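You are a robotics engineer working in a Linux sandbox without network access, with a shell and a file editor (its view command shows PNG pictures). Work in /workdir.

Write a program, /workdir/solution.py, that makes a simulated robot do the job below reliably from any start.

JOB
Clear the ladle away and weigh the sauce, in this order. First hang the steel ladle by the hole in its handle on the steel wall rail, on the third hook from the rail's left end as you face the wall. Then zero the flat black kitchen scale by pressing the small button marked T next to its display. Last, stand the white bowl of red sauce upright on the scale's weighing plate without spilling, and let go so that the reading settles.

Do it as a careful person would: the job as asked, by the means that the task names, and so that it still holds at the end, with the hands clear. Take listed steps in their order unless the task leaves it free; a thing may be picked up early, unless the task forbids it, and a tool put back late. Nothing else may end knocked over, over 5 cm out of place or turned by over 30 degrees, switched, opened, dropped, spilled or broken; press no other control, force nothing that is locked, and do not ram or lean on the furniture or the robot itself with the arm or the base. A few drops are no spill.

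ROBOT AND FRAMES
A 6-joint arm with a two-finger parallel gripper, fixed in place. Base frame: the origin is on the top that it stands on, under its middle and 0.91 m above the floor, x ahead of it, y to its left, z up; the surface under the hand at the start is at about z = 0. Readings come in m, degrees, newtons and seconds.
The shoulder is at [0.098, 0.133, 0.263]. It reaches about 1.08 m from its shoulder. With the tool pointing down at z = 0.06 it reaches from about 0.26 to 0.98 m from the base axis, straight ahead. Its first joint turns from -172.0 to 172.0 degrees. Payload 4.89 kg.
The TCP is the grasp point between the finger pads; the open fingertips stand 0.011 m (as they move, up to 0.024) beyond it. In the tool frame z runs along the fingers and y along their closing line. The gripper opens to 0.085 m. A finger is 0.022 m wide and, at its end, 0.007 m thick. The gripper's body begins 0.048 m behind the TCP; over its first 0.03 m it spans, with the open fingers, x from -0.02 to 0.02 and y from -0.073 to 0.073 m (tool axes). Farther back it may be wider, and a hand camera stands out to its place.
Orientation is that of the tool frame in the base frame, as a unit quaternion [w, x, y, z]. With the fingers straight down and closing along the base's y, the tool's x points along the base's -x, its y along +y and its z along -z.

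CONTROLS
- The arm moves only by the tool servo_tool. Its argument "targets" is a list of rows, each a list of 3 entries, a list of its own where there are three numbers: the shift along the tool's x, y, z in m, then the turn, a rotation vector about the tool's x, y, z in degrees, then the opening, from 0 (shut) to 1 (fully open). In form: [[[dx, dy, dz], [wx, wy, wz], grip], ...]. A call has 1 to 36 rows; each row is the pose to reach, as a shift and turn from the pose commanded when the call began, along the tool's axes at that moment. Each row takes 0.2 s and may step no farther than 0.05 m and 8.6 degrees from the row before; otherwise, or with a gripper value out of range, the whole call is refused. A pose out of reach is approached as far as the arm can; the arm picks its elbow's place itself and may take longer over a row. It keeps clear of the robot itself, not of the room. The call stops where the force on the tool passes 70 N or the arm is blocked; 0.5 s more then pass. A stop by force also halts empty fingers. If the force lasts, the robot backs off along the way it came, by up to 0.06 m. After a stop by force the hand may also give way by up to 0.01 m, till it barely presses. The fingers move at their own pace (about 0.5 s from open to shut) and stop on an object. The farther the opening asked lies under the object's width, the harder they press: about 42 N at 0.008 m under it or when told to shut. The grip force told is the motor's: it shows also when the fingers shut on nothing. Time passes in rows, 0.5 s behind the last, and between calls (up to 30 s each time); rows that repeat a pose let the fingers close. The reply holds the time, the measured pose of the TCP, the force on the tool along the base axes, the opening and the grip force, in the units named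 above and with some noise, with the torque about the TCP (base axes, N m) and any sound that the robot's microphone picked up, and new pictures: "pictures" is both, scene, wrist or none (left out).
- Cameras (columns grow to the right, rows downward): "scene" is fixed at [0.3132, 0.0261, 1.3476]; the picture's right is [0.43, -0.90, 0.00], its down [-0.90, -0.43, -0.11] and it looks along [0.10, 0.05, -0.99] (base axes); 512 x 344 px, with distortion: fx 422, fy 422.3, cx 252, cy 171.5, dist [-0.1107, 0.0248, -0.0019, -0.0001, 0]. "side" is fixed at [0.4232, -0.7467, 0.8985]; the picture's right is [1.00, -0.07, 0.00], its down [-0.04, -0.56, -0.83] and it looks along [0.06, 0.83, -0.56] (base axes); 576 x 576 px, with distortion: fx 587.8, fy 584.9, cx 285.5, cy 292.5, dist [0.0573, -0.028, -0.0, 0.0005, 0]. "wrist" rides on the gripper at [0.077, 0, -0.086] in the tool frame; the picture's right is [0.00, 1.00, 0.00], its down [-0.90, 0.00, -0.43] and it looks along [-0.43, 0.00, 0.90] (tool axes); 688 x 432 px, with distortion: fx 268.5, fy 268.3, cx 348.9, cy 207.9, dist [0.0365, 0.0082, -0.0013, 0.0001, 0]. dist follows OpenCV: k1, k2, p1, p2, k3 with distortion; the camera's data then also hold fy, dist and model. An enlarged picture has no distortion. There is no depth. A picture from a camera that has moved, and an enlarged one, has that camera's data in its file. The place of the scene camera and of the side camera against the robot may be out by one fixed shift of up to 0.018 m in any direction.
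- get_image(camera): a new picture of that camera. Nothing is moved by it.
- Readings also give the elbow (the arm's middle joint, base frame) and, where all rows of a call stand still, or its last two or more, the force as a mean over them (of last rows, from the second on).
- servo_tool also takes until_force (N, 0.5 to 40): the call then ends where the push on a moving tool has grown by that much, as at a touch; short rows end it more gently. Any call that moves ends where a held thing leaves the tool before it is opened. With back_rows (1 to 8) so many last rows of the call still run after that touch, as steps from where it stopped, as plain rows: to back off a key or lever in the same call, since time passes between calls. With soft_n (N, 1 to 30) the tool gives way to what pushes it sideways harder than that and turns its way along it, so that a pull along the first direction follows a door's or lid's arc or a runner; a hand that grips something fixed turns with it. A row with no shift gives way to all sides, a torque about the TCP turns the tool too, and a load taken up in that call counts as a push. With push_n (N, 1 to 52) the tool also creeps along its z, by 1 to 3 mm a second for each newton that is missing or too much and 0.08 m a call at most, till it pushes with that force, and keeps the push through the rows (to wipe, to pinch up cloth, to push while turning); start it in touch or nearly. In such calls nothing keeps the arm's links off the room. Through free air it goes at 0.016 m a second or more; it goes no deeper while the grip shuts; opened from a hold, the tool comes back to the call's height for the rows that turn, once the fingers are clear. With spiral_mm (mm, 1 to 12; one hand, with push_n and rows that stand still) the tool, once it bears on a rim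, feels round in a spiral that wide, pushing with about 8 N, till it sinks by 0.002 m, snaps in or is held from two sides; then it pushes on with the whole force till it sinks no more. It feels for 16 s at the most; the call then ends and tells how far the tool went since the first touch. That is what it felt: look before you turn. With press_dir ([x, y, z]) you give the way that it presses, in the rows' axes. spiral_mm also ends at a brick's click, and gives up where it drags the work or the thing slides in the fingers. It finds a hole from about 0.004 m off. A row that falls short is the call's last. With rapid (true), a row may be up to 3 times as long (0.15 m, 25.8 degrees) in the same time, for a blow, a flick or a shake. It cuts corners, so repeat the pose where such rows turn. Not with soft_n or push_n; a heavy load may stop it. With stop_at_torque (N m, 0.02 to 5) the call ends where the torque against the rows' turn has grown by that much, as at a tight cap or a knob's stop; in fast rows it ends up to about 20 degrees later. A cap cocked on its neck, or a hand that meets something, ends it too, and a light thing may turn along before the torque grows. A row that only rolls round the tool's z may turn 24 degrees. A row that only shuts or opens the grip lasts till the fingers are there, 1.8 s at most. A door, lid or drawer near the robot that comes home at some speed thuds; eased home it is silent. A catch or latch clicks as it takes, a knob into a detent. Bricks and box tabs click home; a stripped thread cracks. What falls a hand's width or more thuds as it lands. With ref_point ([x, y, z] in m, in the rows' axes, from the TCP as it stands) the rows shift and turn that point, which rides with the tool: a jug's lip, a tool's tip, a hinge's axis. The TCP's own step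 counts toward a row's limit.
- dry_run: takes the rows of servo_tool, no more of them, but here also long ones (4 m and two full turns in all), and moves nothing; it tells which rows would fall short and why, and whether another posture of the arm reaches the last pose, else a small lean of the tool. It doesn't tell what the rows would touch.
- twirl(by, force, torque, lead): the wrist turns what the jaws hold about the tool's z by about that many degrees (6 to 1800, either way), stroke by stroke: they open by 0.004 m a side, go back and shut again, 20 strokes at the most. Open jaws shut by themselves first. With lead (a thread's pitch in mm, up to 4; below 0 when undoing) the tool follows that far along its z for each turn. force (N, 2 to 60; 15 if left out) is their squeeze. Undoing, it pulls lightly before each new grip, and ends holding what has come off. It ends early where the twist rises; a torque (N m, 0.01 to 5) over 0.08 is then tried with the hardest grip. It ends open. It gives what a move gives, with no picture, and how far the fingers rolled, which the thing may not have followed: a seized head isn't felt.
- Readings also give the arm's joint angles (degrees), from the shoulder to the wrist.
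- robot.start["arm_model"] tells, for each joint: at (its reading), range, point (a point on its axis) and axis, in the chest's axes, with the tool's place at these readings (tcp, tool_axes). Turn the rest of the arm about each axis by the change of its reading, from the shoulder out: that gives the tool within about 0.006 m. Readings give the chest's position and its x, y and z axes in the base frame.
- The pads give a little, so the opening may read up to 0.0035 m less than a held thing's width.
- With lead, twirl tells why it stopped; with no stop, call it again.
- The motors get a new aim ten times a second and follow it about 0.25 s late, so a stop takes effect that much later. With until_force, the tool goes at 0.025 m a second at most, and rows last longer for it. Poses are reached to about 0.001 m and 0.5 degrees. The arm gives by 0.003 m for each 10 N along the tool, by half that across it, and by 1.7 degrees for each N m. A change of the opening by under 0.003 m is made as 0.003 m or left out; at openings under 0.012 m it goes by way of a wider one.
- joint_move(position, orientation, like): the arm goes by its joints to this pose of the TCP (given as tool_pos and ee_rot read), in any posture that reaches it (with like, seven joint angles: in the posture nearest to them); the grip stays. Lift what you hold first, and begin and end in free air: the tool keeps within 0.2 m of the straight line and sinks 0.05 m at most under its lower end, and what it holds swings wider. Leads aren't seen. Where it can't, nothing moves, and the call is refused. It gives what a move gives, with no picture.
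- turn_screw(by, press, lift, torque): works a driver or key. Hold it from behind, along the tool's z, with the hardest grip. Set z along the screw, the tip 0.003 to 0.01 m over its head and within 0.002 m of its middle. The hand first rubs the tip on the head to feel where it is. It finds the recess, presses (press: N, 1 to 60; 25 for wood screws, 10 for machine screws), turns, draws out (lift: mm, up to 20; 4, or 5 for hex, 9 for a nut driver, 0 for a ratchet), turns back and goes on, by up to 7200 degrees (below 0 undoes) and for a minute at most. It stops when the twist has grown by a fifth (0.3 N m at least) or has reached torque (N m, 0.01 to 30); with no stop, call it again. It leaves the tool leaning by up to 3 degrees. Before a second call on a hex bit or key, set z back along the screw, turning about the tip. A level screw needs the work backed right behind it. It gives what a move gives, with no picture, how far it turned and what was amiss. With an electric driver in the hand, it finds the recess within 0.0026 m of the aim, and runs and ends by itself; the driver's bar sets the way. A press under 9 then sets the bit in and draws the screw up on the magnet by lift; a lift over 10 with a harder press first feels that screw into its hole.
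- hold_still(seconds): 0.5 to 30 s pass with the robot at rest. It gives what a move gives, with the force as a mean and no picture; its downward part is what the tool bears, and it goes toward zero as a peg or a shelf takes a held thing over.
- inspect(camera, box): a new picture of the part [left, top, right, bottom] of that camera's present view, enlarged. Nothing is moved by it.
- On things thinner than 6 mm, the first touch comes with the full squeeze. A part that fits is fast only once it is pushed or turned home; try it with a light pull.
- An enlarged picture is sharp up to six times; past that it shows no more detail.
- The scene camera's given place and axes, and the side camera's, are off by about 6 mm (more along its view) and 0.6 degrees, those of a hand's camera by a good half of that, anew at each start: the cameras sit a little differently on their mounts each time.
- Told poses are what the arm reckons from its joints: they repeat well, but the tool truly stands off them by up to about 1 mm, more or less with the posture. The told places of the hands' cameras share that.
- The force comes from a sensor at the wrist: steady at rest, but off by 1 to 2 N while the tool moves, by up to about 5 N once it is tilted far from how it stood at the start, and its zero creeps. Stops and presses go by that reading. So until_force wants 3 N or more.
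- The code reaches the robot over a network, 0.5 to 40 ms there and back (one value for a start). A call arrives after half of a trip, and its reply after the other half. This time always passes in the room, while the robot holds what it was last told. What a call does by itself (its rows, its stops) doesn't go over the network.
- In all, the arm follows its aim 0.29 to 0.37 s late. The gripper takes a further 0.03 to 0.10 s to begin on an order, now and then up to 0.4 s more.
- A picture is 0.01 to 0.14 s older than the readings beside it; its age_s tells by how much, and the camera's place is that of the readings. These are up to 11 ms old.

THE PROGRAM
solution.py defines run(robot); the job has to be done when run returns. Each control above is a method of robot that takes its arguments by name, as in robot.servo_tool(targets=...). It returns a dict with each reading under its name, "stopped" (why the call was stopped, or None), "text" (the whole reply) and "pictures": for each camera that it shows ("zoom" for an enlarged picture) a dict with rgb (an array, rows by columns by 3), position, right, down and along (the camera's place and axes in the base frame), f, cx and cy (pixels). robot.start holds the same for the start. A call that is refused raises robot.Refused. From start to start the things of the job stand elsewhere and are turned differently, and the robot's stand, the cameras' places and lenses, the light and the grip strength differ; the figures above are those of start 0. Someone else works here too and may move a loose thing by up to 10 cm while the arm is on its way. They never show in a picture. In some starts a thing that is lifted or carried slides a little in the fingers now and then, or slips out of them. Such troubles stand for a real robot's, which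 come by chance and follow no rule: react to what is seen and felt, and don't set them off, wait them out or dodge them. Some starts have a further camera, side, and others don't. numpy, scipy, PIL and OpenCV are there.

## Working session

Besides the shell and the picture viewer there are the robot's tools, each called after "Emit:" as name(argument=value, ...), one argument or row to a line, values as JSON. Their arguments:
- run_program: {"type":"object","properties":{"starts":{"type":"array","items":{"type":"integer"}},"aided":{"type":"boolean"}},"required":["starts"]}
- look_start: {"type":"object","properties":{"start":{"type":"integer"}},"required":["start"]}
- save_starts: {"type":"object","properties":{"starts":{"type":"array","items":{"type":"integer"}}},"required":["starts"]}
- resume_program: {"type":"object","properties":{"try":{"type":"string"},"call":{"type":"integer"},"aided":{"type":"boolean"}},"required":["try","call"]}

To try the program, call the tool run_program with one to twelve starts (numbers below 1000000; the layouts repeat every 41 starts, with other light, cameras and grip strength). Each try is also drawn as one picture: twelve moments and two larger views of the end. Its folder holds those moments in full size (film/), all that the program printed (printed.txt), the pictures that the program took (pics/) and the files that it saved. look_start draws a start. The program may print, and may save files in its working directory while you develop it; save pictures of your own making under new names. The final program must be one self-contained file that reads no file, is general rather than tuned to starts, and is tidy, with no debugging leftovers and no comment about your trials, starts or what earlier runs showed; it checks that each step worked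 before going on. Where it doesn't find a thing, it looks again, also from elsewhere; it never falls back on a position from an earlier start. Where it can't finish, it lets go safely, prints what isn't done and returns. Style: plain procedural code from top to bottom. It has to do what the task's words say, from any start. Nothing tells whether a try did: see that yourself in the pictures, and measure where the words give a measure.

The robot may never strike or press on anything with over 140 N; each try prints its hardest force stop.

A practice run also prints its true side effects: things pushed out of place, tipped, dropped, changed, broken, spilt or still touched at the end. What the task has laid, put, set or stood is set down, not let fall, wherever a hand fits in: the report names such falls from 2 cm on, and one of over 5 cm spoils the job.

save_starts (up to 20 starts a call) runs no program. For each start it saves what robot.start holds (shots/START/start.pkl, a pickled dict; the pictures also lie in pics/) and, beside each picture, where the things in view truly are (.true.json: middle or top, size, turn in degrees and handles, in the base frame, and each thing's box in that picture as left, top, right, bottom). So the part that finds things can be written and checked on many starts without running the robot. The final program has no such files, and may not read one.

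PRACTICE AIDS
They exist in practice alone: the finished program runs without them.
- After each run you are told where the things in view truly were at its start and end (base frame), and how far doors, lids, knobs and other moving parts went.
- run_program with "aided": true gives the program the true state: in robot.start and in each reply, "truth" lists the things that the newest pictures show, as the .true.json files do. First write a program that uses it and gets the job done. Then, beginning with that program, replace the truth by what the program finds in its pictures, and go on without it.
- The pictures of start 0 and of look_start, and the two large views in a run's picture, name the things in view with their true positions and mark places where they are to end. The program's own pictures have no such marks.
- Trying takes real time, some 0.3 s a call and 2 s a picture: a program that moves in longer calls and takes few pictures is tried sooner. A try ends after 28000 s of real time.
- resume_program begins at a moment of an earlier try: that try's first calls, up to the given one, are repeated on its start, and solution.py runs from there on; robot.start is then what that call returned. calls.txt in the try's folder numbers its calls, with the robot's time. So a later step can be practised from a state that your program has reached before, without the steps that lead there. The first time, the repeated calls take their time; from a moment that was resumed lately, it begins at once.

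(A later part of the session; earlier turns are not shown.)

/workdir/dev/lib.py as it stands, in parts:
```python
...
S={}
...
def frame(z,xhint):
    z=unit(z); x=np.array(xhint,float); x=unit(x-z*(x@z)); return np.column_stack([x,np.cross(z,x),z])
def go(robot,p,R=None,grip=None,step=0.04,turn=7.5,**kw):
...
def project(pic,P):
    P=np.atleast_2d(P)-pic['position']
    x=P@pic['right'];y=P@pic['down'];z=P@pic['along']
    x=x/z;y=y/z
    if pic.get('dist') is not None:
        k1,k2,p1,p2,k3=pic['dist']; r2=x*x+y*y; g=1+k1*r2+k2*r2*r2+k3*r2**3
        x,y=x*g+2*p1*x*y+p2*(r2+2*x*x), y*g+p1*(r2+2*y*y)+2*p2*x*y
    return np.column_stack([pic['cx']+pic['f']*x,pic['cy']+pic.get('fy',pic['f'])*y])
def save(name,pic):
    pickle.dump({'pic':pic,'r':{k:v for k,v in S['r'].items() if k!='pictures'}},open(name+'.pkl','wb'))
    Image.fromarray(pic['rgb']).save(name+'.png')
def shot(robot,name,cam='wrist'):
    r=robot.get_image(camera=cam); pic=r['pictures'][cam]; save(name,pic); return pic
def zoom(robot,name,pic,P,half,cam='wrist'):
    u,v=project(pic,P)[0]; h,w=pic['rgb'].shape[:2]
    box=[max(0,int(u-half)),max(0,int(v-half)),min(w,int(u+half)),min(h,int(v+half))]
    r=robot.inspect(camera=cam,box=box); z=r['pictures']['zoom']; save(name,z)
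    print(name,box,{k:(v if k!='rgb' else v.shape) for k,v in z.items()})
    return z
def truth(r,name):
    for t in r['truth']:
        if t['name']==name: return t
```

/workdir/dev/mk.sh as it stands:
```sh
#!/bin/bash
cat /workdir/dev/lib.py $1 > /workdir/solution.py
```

View /workdir/runs/005_start7/film.png

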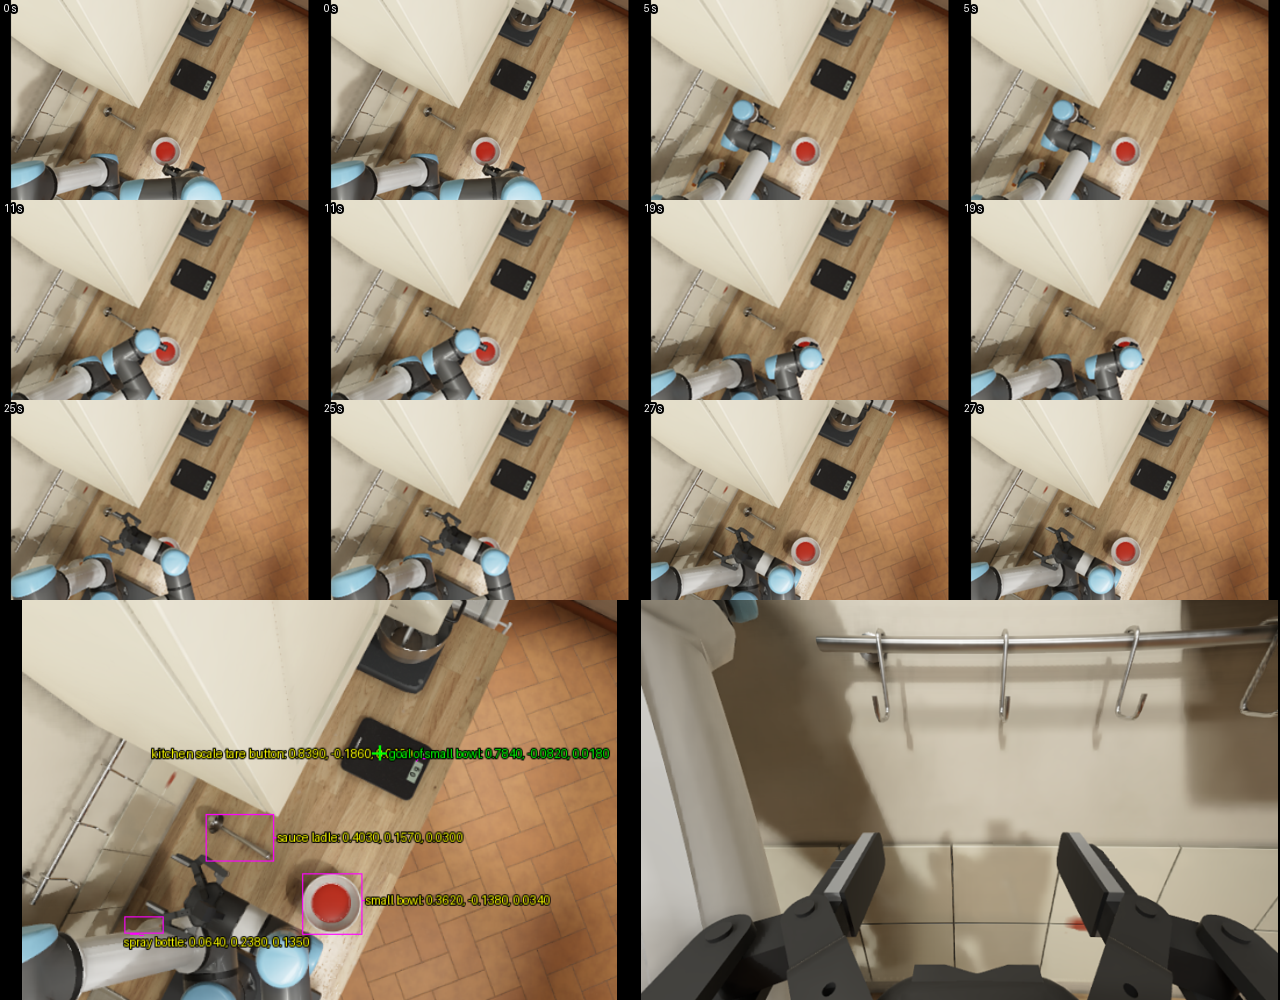

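```bash
cd /workdir; cat > dev/tile.py <<'E'
import sys
from PIL import Image, ImageDraw
out=sys.argv[1]; cols=int(sys.argv[2]); fs=sys.argv[3:]
ims=[Image.open(f).convert('RGB') for f in fs]
w=max(i.width for i in ims);h=max(i.height for i in ims)
M=Image.new('RGB',(w*cols,h*((len(ims)+cols-1)//cols)))
for i,im in enumerate(ims):
    ImageDraw.Draw(im).text((4,4),'/'.join(fs[i].split('/')[-2:]),fill=(0,255,0)); M.paste(im,((i%cols)*w,(i//cols)*h))
M.save(out)
E
cd runs/005_start7; python3 ../../dev/tile.py ../../dev/a.png 3 l0z.png l0h.png l1z.png h0z.png h1z.png t0z.png sidel.png sideh.png side2.png; python3 -c "
import pickle;print(pickle.load(open('over.pkl','rb'))['r'])"
```

```text
{'stopped': None, 'text': "time: 2.4\ntool_pos: [0.3803, -0.0999, 0.3499]\nee_rot: [0.0, 0.001, 1.0, 0.0]\nforce: [-0.2, 0.0, 0.8]\nwrist_torque: [-0.01, -0.03, 0.0]\nwidth: 0.0853\ngripper_force: 0.0\njoint angles: [-40.9, -25.1, 0.0, 123.3, 98.2, 90.0, -40.8]\nelbow: [-0.072, 0.1231, 0.648]\njoints allow a turn about the tool's z of: [210.0, -130.0]\nchest position: [0.0001, -0.0, 0.2629]\nchest axes: [[1.0, 0.0, 0.0], [0.0, 1.0, 0.0], [0.0, 0.0, 1.0]]", 'time': 2.4, 'tool_pos': [0.3803, -0.0999, 0.3499], 'ee_rot': [0.0, 0.001, 1.0, 0.0], 'force': [-0.2, 0.0, 0.8], 'wrist_torque': [-0.01, -0.03, 0.0], 'width': 0.0853, 'gripper_force': 0.0, 'joint angles': [-40.9, -25.1, 0.0, 123.3, 98.2, 90.0, -40.8], 'elbow': [-0.072, 0.1231, 0.648], "joints allow a turn about the tool's z of": [210.0, -130.0], 'chest position': [0.0001, -0.0, 0.2629], 'chest axes': [[1.0, 0.0, 0.0], [0.0, 1.0, 0.0], [0.0, 0.0, 1.0]], 'truth': [{'name': 'sauce ladle', 'centre': [0.403, 0.157, 0.03], 'size': [0.201, 0.056, 0.059], 'yaw': 86.0, 'tilt': 0, 'foot_top_z': [0.0, 0.059], 'handles': [[0.399, 0.119, 0.019]]},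 {'name': 'third utensil rail hook', 'top': [0.4, 0.289, 0.515], 'size': [0.008, 0.015], 'yaw': 0.0}, {'name': 'kitchen scale tare button', 'centre': [0.839, -0.186, 0.019], 'handles': [[0.839, -0.186, 0.021]], 'moves': 'slides', 'axis': [0.0, 0.0, -1.0], 'now': -0.0, 'shut_open': [0.0, 0.002]}, {'name': 'small bowl', 'centre': [0.362, -0.138, 0.034], 'size': [0.15, 0.148, 0.068], 'yaw': 163.0, 'tilt': 0, 'foot_top_z': [0.0, 0.068]}, {'name': 'kitchen scale pan', 'top': [0.784, -0.082, 0.018], 'size': [0.146, 0.14], 'yaw': 0.0}]}
```

View /workdir/dev/a.png

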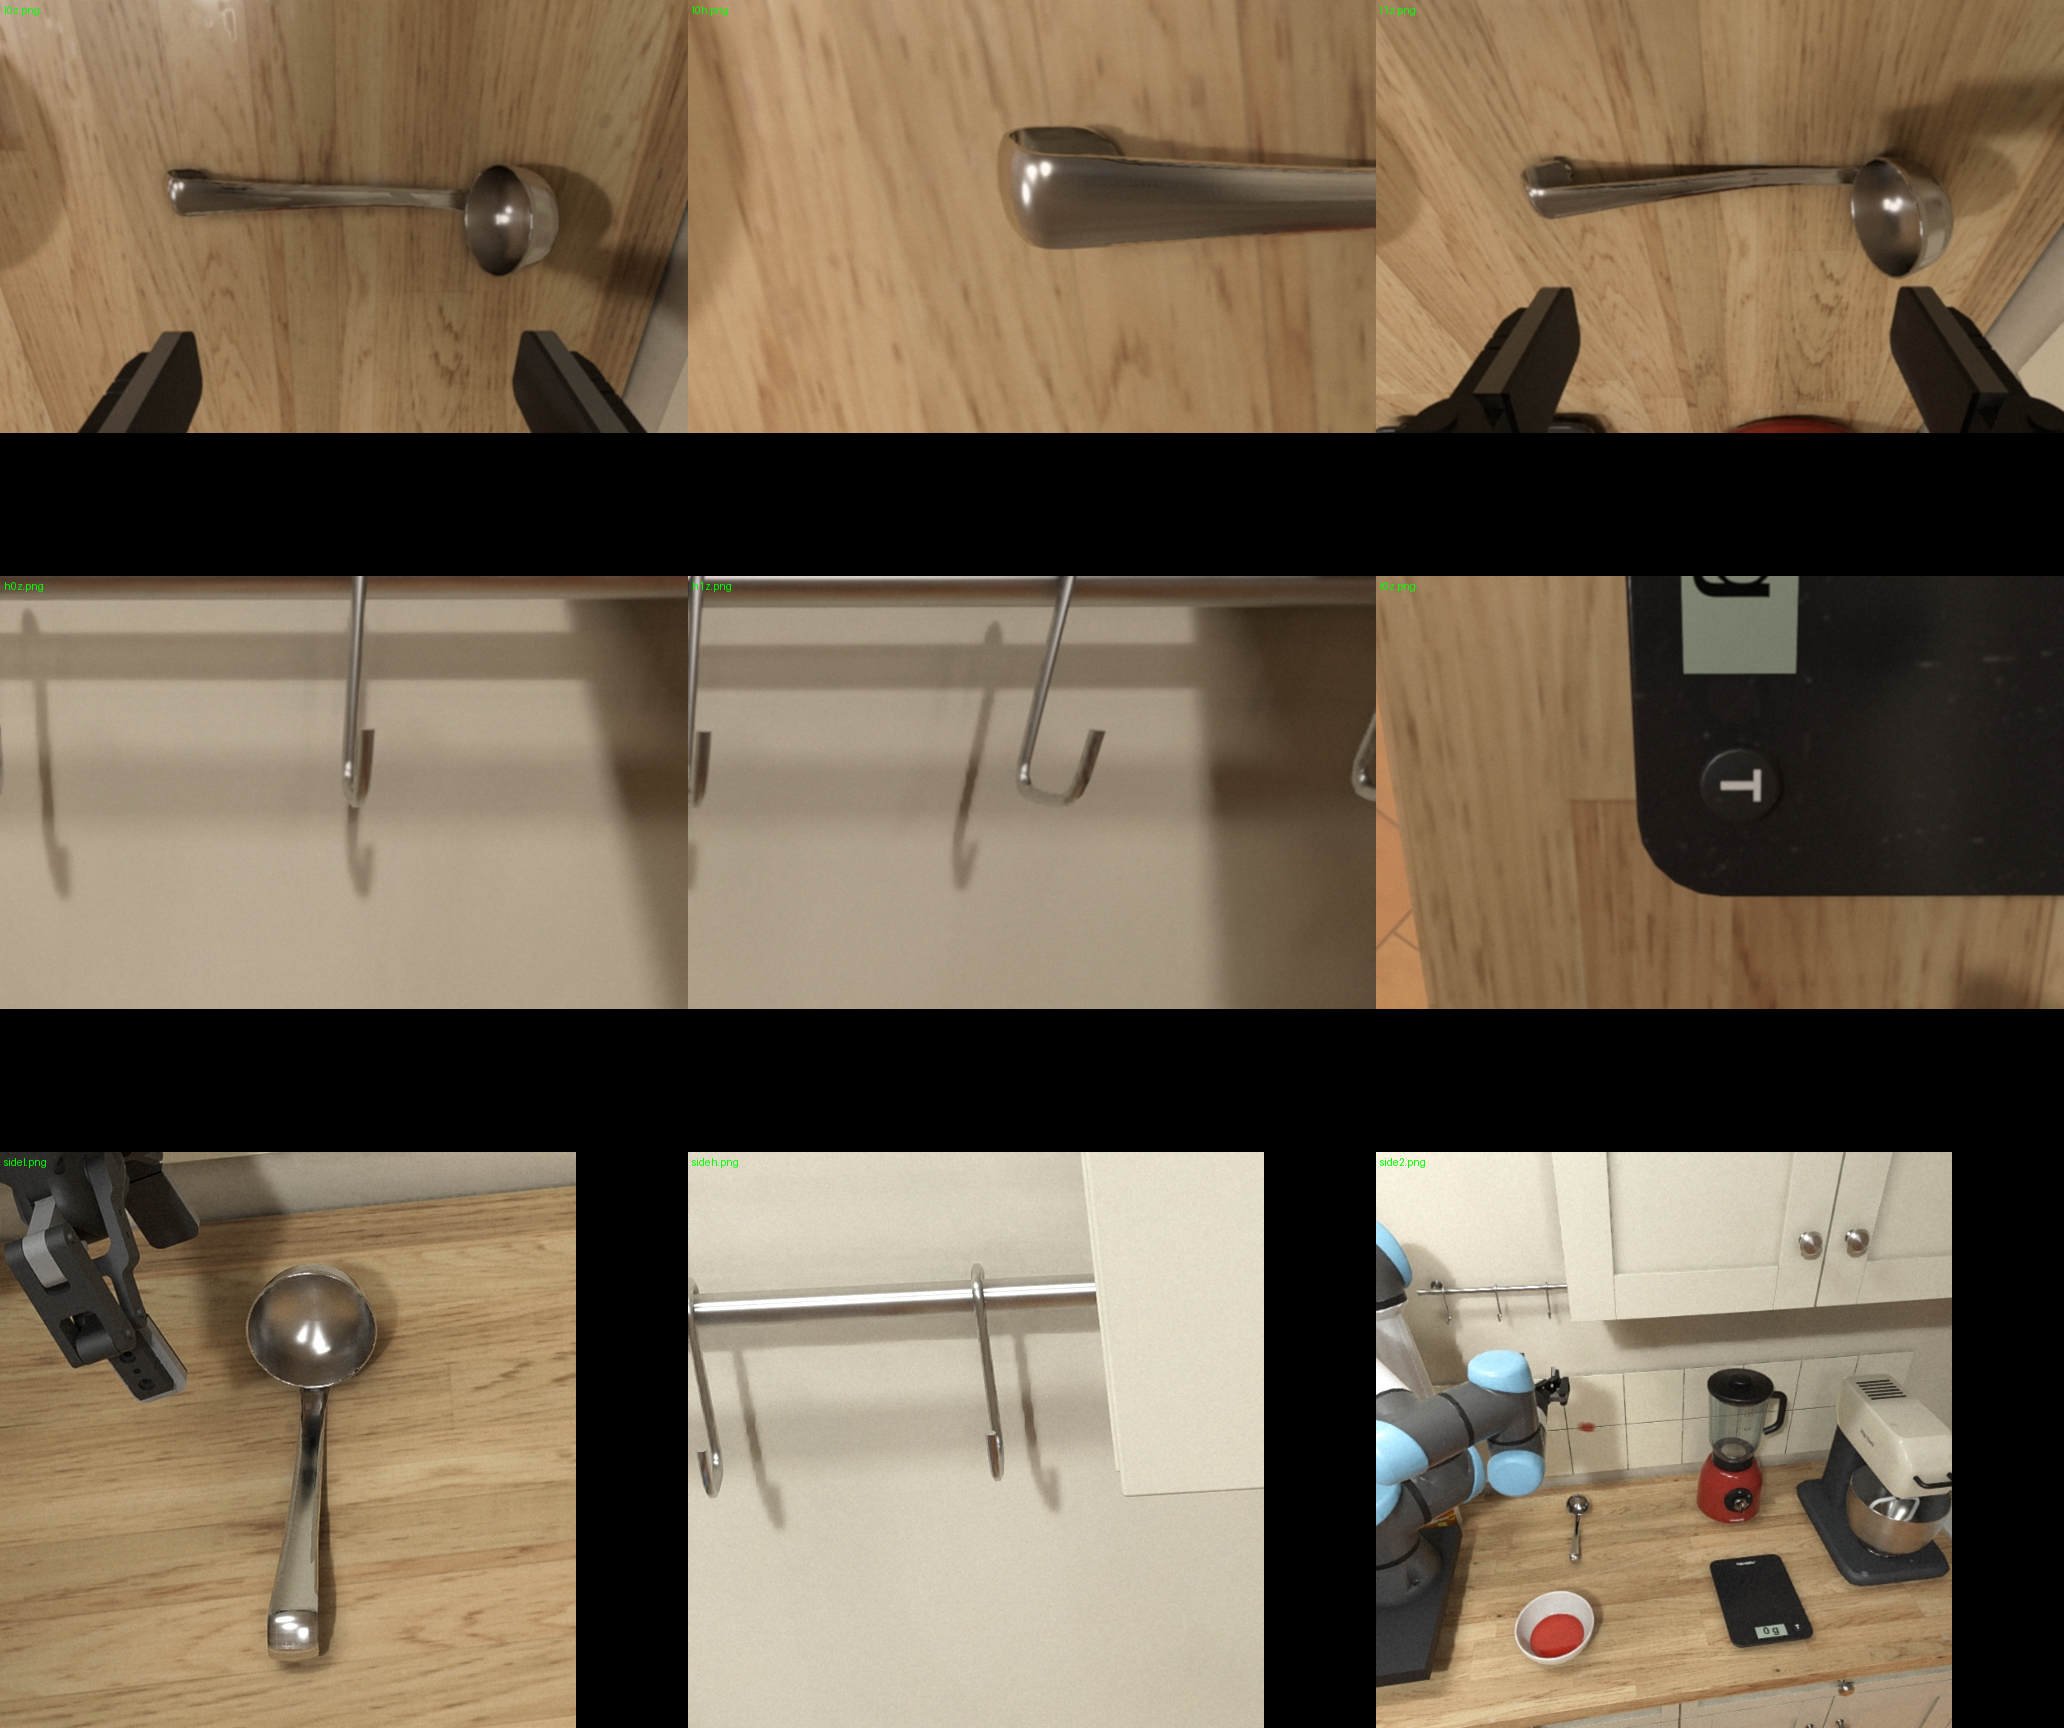

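```bash
cd /workdir; cat > dev/e2.py <<'E'
def run(robot):
    S['r']=robot.start
    L=truth(robot.start,'sauce ladle'); c=np.array(L['centre']); a=np.radians(L['yaw']); d=np.array([np.cos(a),np.sin(a),0])
    H=np.array(truth(robot.start,'third utensil rail hook')['top'])
    D=frame([0,0,-1],[-1,0,0])
    go(robot,[0.38,-0.1,0.35],D)
    # side views of the hook
    R=frame([-0.5,0.85,0],[0,0,1])
    go(robot,[0.45,0.1,0.45],R)
    go(robot,[0.47,0.22,0.46],R)
    pic=shot(robot,'h0'); zoom(robot,'h0z',pic,H+[0,0,0.02],80)
    go(robot,[0.45,0.1,0.45],R)
    go(robot,[0.38,-0.05,0.35],D)
    g=np.array(L['handles'][0])
    R=frame([0,0,-1],-d)
    go(robot,g+[0,0,0.15],R)
    pic=shot(robot,'l0'); zoom(robot,'l0z',pic,c,110)
    go(robot,g+[0,0,0.05],R,grip=0.5)
    pic=shot(robot,'l1'); zoom(robot,'l1z',pic,c-d*0.085,60)
    go(robot,[g[0],g[1],0.027],R)
    go(robot,[g[0],g[1],0.027],R,grip=0)
    r=robot.hold_still(seconds=1); print(r['text'])
    pic=shot(robot,'g0')
    go(robot,g+[0,0,0.25],R,step=0.02)
    r=robot.hold_still(seconds=1); print(r['text'])
    pic=shot(robot,'g1'); print(S['r']['truth'])
    sp=shot(robot,'side','side')
    cam=sp['position']
    p=cam+0.55*sp['along']
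    R2=frame([0,0,-1],[-1,0,0])
    go(robot,[0.45,-0.1,0.4],R2)
    R2=frame(sp['down'],-sp['right'])
    go(robot,p,R2)
    sp=shot(robot,'s0','side'); zoom(robot,'s0z',sp,p+R2[:,0]*-0.04,130,'side'); zoom(robot,'s0h',sp,p+R2[:,0]*0.05,48,'side');zoom(robot,'s0b',sp,p+R2[:,0]*-0.11,48,'side')
    pic=shot(robot,'g2')
    R3=R2@Rot.from_euler('x',-70,degrees=True).as_matrix()
    if (R3[:,2]@sp['along'])>0: R3=R2@Rot.from_euler('x',70,degrees=True).as_matrix()
    go(robot,p,R3)
    sp=shot(robot,'s1','side'); zoom(robot,'s1z',sp,p+R2[:,0]*-0.04,130,'side'); zoom(robot,'s1h',sp,p+R2[:,0]*0.05,48,'side')
E
dev/mk.sh dev/e2.py
```

```text
(no output)
```

Emit:
run_program(
  starts=[7],
  aided=true,
)

```text
start 7: the program ran to its end; ended at 35 s after 32 calls; force stops 0; side effects: none; picture: runs/006_start7/film.png
truly, at the start (base frame, m): sauce ladle middle [0.403, 0.157, 0.03], turned 86.0 degrees; third utensil rail hook top [0.4, 0.289, 0.515], turned 0.0 degrees; kitchen scale tare button middle [0.839, -0.186, 0.019], slid to -0.0 (shut 0.0, open 0.002); small bowl middle [0.362, -0.138, 0.034], turned 163.0 degrees; kitchen scale pan top [0.784, -0.082, 0.018], turned 0.0 degrees
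truly, at the end (base frame, m): sauce ladle middle [0.349, 0.089, 0.024], turned 94.0 degrees; third utensil rail hook top [0.4, 0.289, 0.515], turned 0.0 degrees; kitchen scale tare button middle [0.839, -0.186, 0.019], slid to -0.0 (shut 0.0, open 0.002); small bowl middle [0.362, -0.138, 0.034], turned 163.0 degrees; kitchen scale pan top [0.784, -0.082, 0.018], turned 0.0 degrees; blender lid middle [0.8, 0.208, 0.362], turned 0.0 degrees; blender jug middle [0.825, 0.208, 0.253], turned 0.0 degrees
truly, parts that move: kitchen scale tare button slides from 0 (shut) to 2 (open) mm: -0 at the start, -0 to -0 on the way, -0 at the end; top kitchen unit drawer slides from 0 (shut) to 475 (open) mm: 0 at the start, 0 to 0 on the way, 0 at the end; spray bottle trigger turns from 0 (shut) to 20 (open) degrees: -0 at the start, -0 to -0 on the way, -0 at the end; blender speed dial turns from 0 (shut) to 120 (open) degrees: 0 at the start, 0 to 0 on the way, 0 at the end; blender drive turns from 0 (shut) to 180 (open) degrees: -0 at the start, -0 to -0 on the way, -0 at the end; second kitchen unit drawer slides from 0 (shut) to 475 (open) mm: 0 at the start, 0 to 0 on the way, 0 at the end
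2], 'handles': [[0.299, -0.256, -0.114]], 'moves': 'slides', 'axis': [0.0, -1.0, 0.0], 'now': 0.0, 'shut_open': [0.0, 0.475]}, {'name': 'blender speed dial', 'centre': [0.8, 0.115, 0.085], 'handles': [[0.8, 0.116, 0.085]], 'moves': 'turns', 'axis': [0.0, 1.0, -0.06], 'pivot': [0.8, 0.127, 0.084], 'now': 0.0, 'shut_open': [0.0, 120.0]}]
go [ 0.45 -0.1   0.4 ] err mm [-33.3 136.  -81.8] deg 52.98 q [-16.4, -20.0, 0.0, 125.1, 104.8, 89.7, -69.4] F [-0.1, 0.0, 0.2] w 0.0 stop stopped in row 7: the arm was blocked (hand on something outside); the commanded pose is now the measured one
go [ 0.5429 -0.3161  0.5946] err mm [-127.   349.2 -275.1] deg 70.37 q [-16.6, -20.1, 0.0, 124.9, 104.6, 90.2, -69.0] F [0.3, 0.5, -0.1] w 0.0 stop stopped in row 2: the arm was blocked (hand on something outside); the commanded pose is now the measured one
s0z [192, 162, 452, 422] {'position': array([ 0.4727, -0.7554,  0.918 ]), 'right': array([ 0.9875, -0.1578,  0.    ]), 'down': array([-0.0928, -0.5806, -0.8089]), 'along': array([ 0.1276,  0.7987, -0.588 ]), 'f': 1132.2, 'cx': 208.1, 'cy': 288.9, 'age_s': 0.044, 'rgb': (576, 576, 3)}
s0h [190, 244, 286, 340] {'position': array([ 0.4727, -0.7554,  0.918 ]), 'right': array([ 0.9875, -0.1578,  0.    ]), 'down': array([-0.0928, -0.5806, -0.8089]), 'along': array([ 0.1276,  0.7987, -0.588 ]), 'f': 3054.5, 'cx': 571.1, 'cy': 290.8, 'age_s': 0.047, 'rgb': (576, 576, 3)}
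s0b [340, 244, 436, 340] {'position': array([ 0.4727, -0.7554,  0.918 ]), 'right': array([ 0.9875, -0.1578,  0.    ]), 'down': array([-0.0928, -0.5806, -0.8089]), 'along': array([ 0.1276,  0.7987, -0.588 ]), 'f': 3057.0, 'cx': -322.2, 'cy': 291.0, 'age_s': 0.047, 'rgb': (576, 576, 3)}
go [ 0.5429 -0.3161  0.5946] err mm [-126.9  344.8 -274.1] deg 116.51 q [-16.5, -20.2, 0.0, 124.9, 104.9, 91.2, -68.3] F [0.2, 0.2, 0.3] w 0.0 stop stopped in row 2: the arm was blocked; the commanded pose is now the measured one
s1z [192, 162, 452, 422] {'position': array([ 0.4727, -0.7554,  0.918 ]), 'right': array([ 0.9875, -0.1578,  0.    ]), 'down': array([-0.0928, -0.5806, -0.8089]), 'along': array([ 0.1276,  0.7987, -0.588 ]), 'f': 1132.2, 'cx': 208.1, 'cy': 288.9, 'age_s': 0.051, 'rgb': (576, 576, 3)}
s1h [190, 244, 286, 340] {'position': array([ 0.4727, -0.7554,  0.918 ]), 'right': array([ 0.9875, -0.1578,  0.    ]), 'down': array([-0.0928, -0.5806, -0.8089]), 'along': array([ 0.1276,  0.7987, -0.588 ]), 'f': 3054.5, 'cx': 571.1, 'cy': 290.8, 'age_s': 0.03, 'rgb': (576, 576, 3)}
```

```bash
cd /workdir/runs/006_start7; cut -c1-330 printed.txt | grep -v position | head -60; python3 ../../dev/tile.py ../../dev/a.png 3 h0z.png l0.png l0z.png l1.png l1z.png g0.png g1.png side.png s0.png
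```

```text
go [ 0.38 -0.1   0.35] err mm [ 0.3  0.1 -0.1] deg 0.11 q [-40.9, -25.1, 0.0, 123.3, 98.2, 90.0, -40.8] F [-0.2, 0.0, 0.8] w 0.0853 stop None
go [0.45 0.1  0.45] err mm [-0.3 -0.2 -0.1] deg 0.08 q [-26.8, 18.1, 0.0, 89.2, 17.4, 57.3, -0.1] F [-1.0, 0.4, 1.8] w 0.0853 stop None
go [0.47 0.22 0.46] err mm [ -1.1 -23.2  -2. ] deg 0.14 q [-15.9, 18.8, 0.0, 87.1, 16.0, 46.2, 0.0] F [-0.7, 1.9, 2.2] w 0.0853 stop stopped in row 5: the arm was blocked (forearm on something outside); the commanded pose is now the measured one
go [0.45 0.1  0.45] err mm [-0.3 -0.2  0. ] deg 0.14 q [-26.8, 18.1, 0.0, 89.3, 17.4, 57.2, -0.1] F [-0.3, 1.5, 1.8] w 0.0853 stop None
go [ 0.38 -0.05  0.35] err mm [ 0.3 -0.1  0.5] deg 0.2 q [-33.2, -27.1, 0.0, 124.2, 97.1, 90.1, -33.3] F [0.3, -0.2, 0.6] w 0.0853 stop None
go [0.399 0.119 0.169] err mm [-0.1  0.5  0.2] deg 0.2 q [-2.5, -6.3, 0.0, 140.8, 134.5, 90.0, -88.6] F [-0.3, -0.1, 0.7] w 0.0853 stop None
go [0.399 0.119 0.069] err mm [-0.2 -0.1 -0.1] deg 0.11 q [-2.6, 12.8, 0.0, 146.5, 159.3, 90.0, -88.7] F [0.3, 0.3, 0.5] w 0.0421 stop None
go [0.399 0.119 0.027] err mm [-0.1 -0.3 -0.5] deg 0.46 q [-2.6, 22.9, 0.0, 147.1, 170.0, 90.0, -88.1] F [0.2, 0.1, 0.9] w 0.0421 stop None
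go [0.399 0.119 0.027] err mm [0.4 0.1 0.4] deg 0.11 q [-2.5, 22.7, 0.0, 147.1, 169.8, 90.0, -88.6] F [-0.1, -0.4, 0.6] w 0.0 stop None
time: 23.1
tool_pos: [0.3993, 0.1191, 0.0273]
ee_rot: [0.0, -0.683, 0.731, 0.0]
force: [0.0, -0.2, 0.7]
mean force: [-0.06, -0.22, 0.55]
wrist_torque: [0.01, -0.01, 0.0]
width: 0.0
gripper_force: 10.4
joint angles: [-2.5, 22.7, 0.0, 147.1, 169.8, 90.0, -88.6]
elbow: [0.2242, -0.0001, 0.655]
chest axes: [[1.0, 0.0, 0.0], [0.0, 1.0, 0.0], [0.0, 0.0, 1.0]]
hardest press of base, trunk or arm so far: 45 N
stops so far: 1
go [0.399 0.119 0.269] err mm [ 0.3  0.3 -0.1] deg 0.11 q [-2.5, -17.1, 0.0, 130.9, 113.8, 90.0, -88.6] F [0.5, 0.0, -0.3] w 0.0 stop None
time: 28.4
tool_pos: [0.3994, 0.1193, 0.2689]
ee_rot: [0.0, -0.683, 0.731, 0.0]
force: [0.3, -0.1, -0.3]
mean force: [0.19, -0.04, -0.3]
wrist_torque: [0.01, 0.03, -0.01]
width: 0.0
gripper_force: 10.4
joint angles: [-2.5, -17.1, 0.0, 130.9, 113.8, 90.0, -88.6]
elbow: [-0.065, 0.013, 0.669]
chest axes: [[1.0, 0.0, 0.0], [0.0, 1.0, 0.0], [0.0, 0.0, 1.0]]
hardest press of base, trunk or arm so far: 45 N
stops so far: 1
[{'name': 'sauce ladle', 'centre': [0.349, 0.089, 0.024], 'size': [0.201, 0.056, 0.059], 'yaw': 94.0, 'tilt': 51, 'foot_top_z': [-0.019, 0.068], 'handles': [[0.342, 0.05, 0.017]]}, {'name': 'third utensil rail hook', 'top': [0.4, 0.289, 0.515], 'size': [0.008, 0.015], 'yaw': 0.0}, {'name': 'kitchen scale tare button', 'centre': 
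go [ 0.45 -0.1   0.4 ] err mm [-33.3 136.  -81.8] deg 52.98 q [-16.4, -20.0, 0.0, 125.1, 104.8, 89.7, -69.4] F [-0.1, 0.0, 0.2] w 0.0 stop stopped in row 7: the arm was blocked (hand on something outside); the commanded pose is now the measured one
go [ 0.5429 -0.3161  0.5946] err mm [-127.   349.2 -275.1] deg 70.37 q [-16.6, -20.1, 0.0, 124.9, 104.6, 90.2, -69.0] F [0.3, 0.5, -0.1] w 0.0 stop stopped in row 2: the arm was blocked (hand on something outside); the commanded pose is now the measured one
go [ 0.5429 -0.3161  0.5946] err mm [-126.9  344.8 -274.1] deg 116.51 q [-16.5, -20.2, 0.0, 124.9, 104.9, 91.2, -68.3] F [0.2, 0.2, 0.3] w 0.0 stop stopped in row 2: the arm was blocked; the commanded pose is now the measured one
```

View /workdir/dev/a.png

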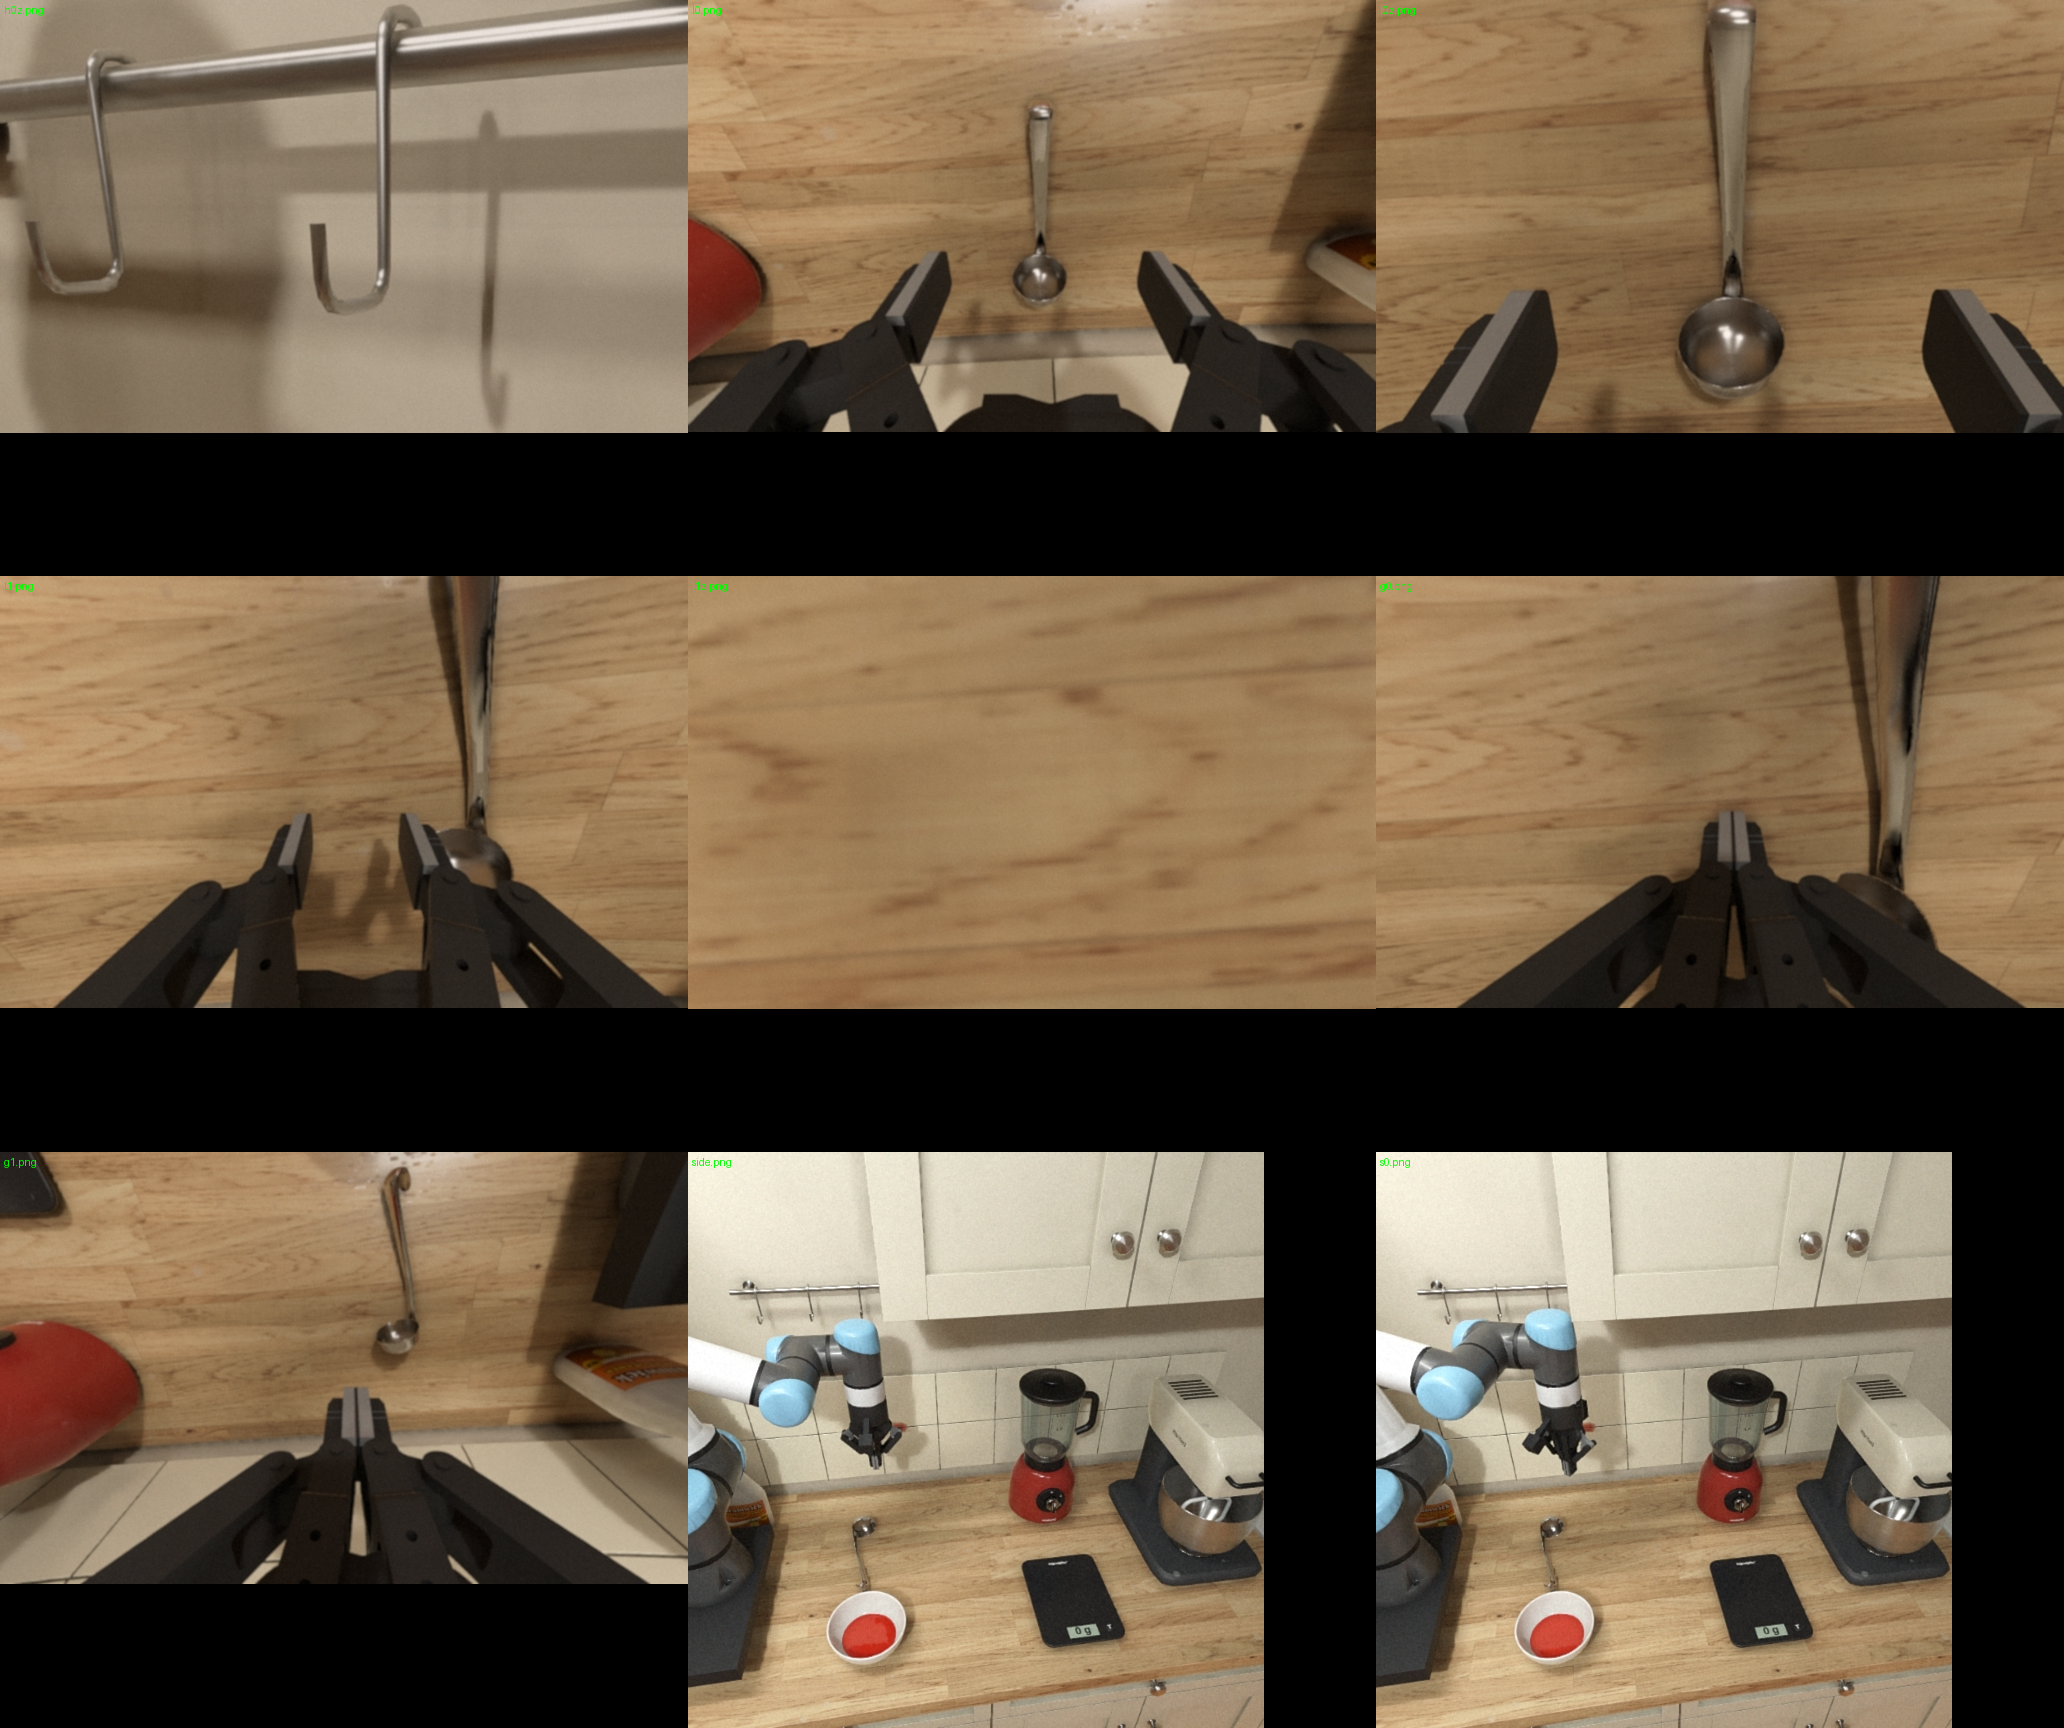

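```bash
cd /workdir; cat > dev/geo.py <<'E'
import sys; sys.path.insert(0,'/workdir/dev')
from lib import *
np.set_printoptions(precision=4,suppress=True,linewidth=200)
def load(f): return pickle.load(open(f,'rb'))
def rays(pic,uv):
    uv=np.array(uv,float).reshape(-1,1,2)
    K=np.array([[pic['f'],0,pic['cx']],[0,pic.get('fy',pic['f']),pic['cy']],[0,0,1]])
    n=cv2.undistortPoints(uv,K,np.array(pic['dist'],float) if pic.get('dist') is not None else None).reshape(-1,2)
    d=n[:,:1]*pic['right']+n[:,1:]*pic['down']+pic['along']
    return d/np.linalg.norm(d,axis=1,keepdims=True)
def onz(pic,uv,z=0):
    d=rays(pic,uv); return pic['position']+d*((z-pic['position'][2])/d[:,2:])
def tri(obs):
    A=np.zeros((3,3));b=np.zeros(3)
    for pic,uv in obs:
        d=rays(pic,uv)[0];M=np.eye(3)-np.outer(d,d);A+=M;b+=M@pic['position']
    P=np.linalg.solve(A,b)
    return P,[np.round(project(p,P)[0]-uv,1) for p,uv in obs]
def ortho(pic,x0,x1,y0,y1,res,z=0):
    xs=np.arange(x0,x1,res);ys=np.arange(y1,y0,-res);X,Y=np.meshgrid(xs,ys)
    P=np.stack([X.ravel(),Y.ravel(),np.full(X.size,z)],1)
    uv=project(pic,P); Q=P-pic['position']; zz=Q@pic['along']; bad=(zz<0.02)|(np.linalg.norm(Q,axis=1)>zz*2.2); uv[bad]=-10
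    uv=uv.reshape(*X.shape,2).astype(np.float32)
    return cv2.remap(pic['rgb'],uv[...,0],uv[...,1],cv2.INTER_LINEAR)
E
python3 - <<'E'
import sys; sys.path.insert(0,'/workdir/dev')
from geo import *
a=load('runs/005_start7/h0z.pkl')['pic'];b=load('runs/005_start7/h1z.pkl')['pic'];c=load('runs/006_start7/h0z.pkl')['pic']
print('tip',tri([(a,(368,154)),(b,(1097-688,155)),(c,(317,224))]))
print('shank bottom corner',tri([(a,(349,196)),(b,(1025-688,198)),(c,(383,280))]))
print('tip-side corner',tri([(b,(1082-688,210)),(c,(323,290))]))
for P in [[0.4,0.289,0.515]]:
    print(project(a,P),project(b,P),project(c,P))
# hook in plane x=0.4
for nm,pic in (('b',b),('c',c)):
    ys=np.arange(0.25,0.37,0.0002);zs=np.arange(0.61,0.49,-0.0002);Y,Z=np.meshgrid(ys,zs)
    uv=project(pic,np.stack([np.full(Y.size,0.4),Y.ravel(),Z.ravel()],1)).reshape(*Y.shape,2).astype(np.float32)
    im=cv2.remap(pic['rgb'],uv[...,0],uv[...,1],cv2.INTER_LINEAR)
    im[::50]=im[::50]//2+np.array([0,100,0],np.uint8); im[:,::50]=im[:,::50]//2+np.array([0,100,0],np.uint8)
    Image.fromarray(im).save(f'dev/hk_{nm}.png')
d=load('shots/7/start.pkl')
ims=[ortho(d['pictures'][c],-0.3,1.3,-0.5,0.6,0.002) for c in ('wrist','scene','side')]
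ims.append(ortho(load('runs/005_start7/over.pkl')['pic'],-0.3,1.3,-0.5,0.6,0.002))
for im in ims:
    im[::50]=im[::50]//2+np.array([0,100,0],np.uint8); im[:,::50]=im[:,::50]//2+np.array([0,100,0],np.uint8)
Image.fromarray(np.vstack([np.hstack(ims[:2]),np.hstack(ims[2:])])).save('dev/b.png')
E
python3 dev/tile.py dev/a.png 2 dev/hk_b.png dev/hk_c.png runs/005_start7/h0.png runs/006_start7/h0.png
```

```text
tip (array([0.4021, 0.2747, 0.5323]), [array([-0.8,  0.2]), array([0.3, 0.8]), array([ 0.4, -1.1])])
shank bottom corner (array([0.4023, 0.3024, 0.5186]), [array([ 0.4, -0.1]), array([-0.5,  0.1]), array([-0.2,  0. ])])
tip-side corner (array([0.4025, 0.2754, 0.5186]), [array([-0.4,  1.5]), array([ 0.1, -1.7])])
[[346.7732 216.1891]] [[350.9539 217.4557]] [[347.0795 298.6773]]
```

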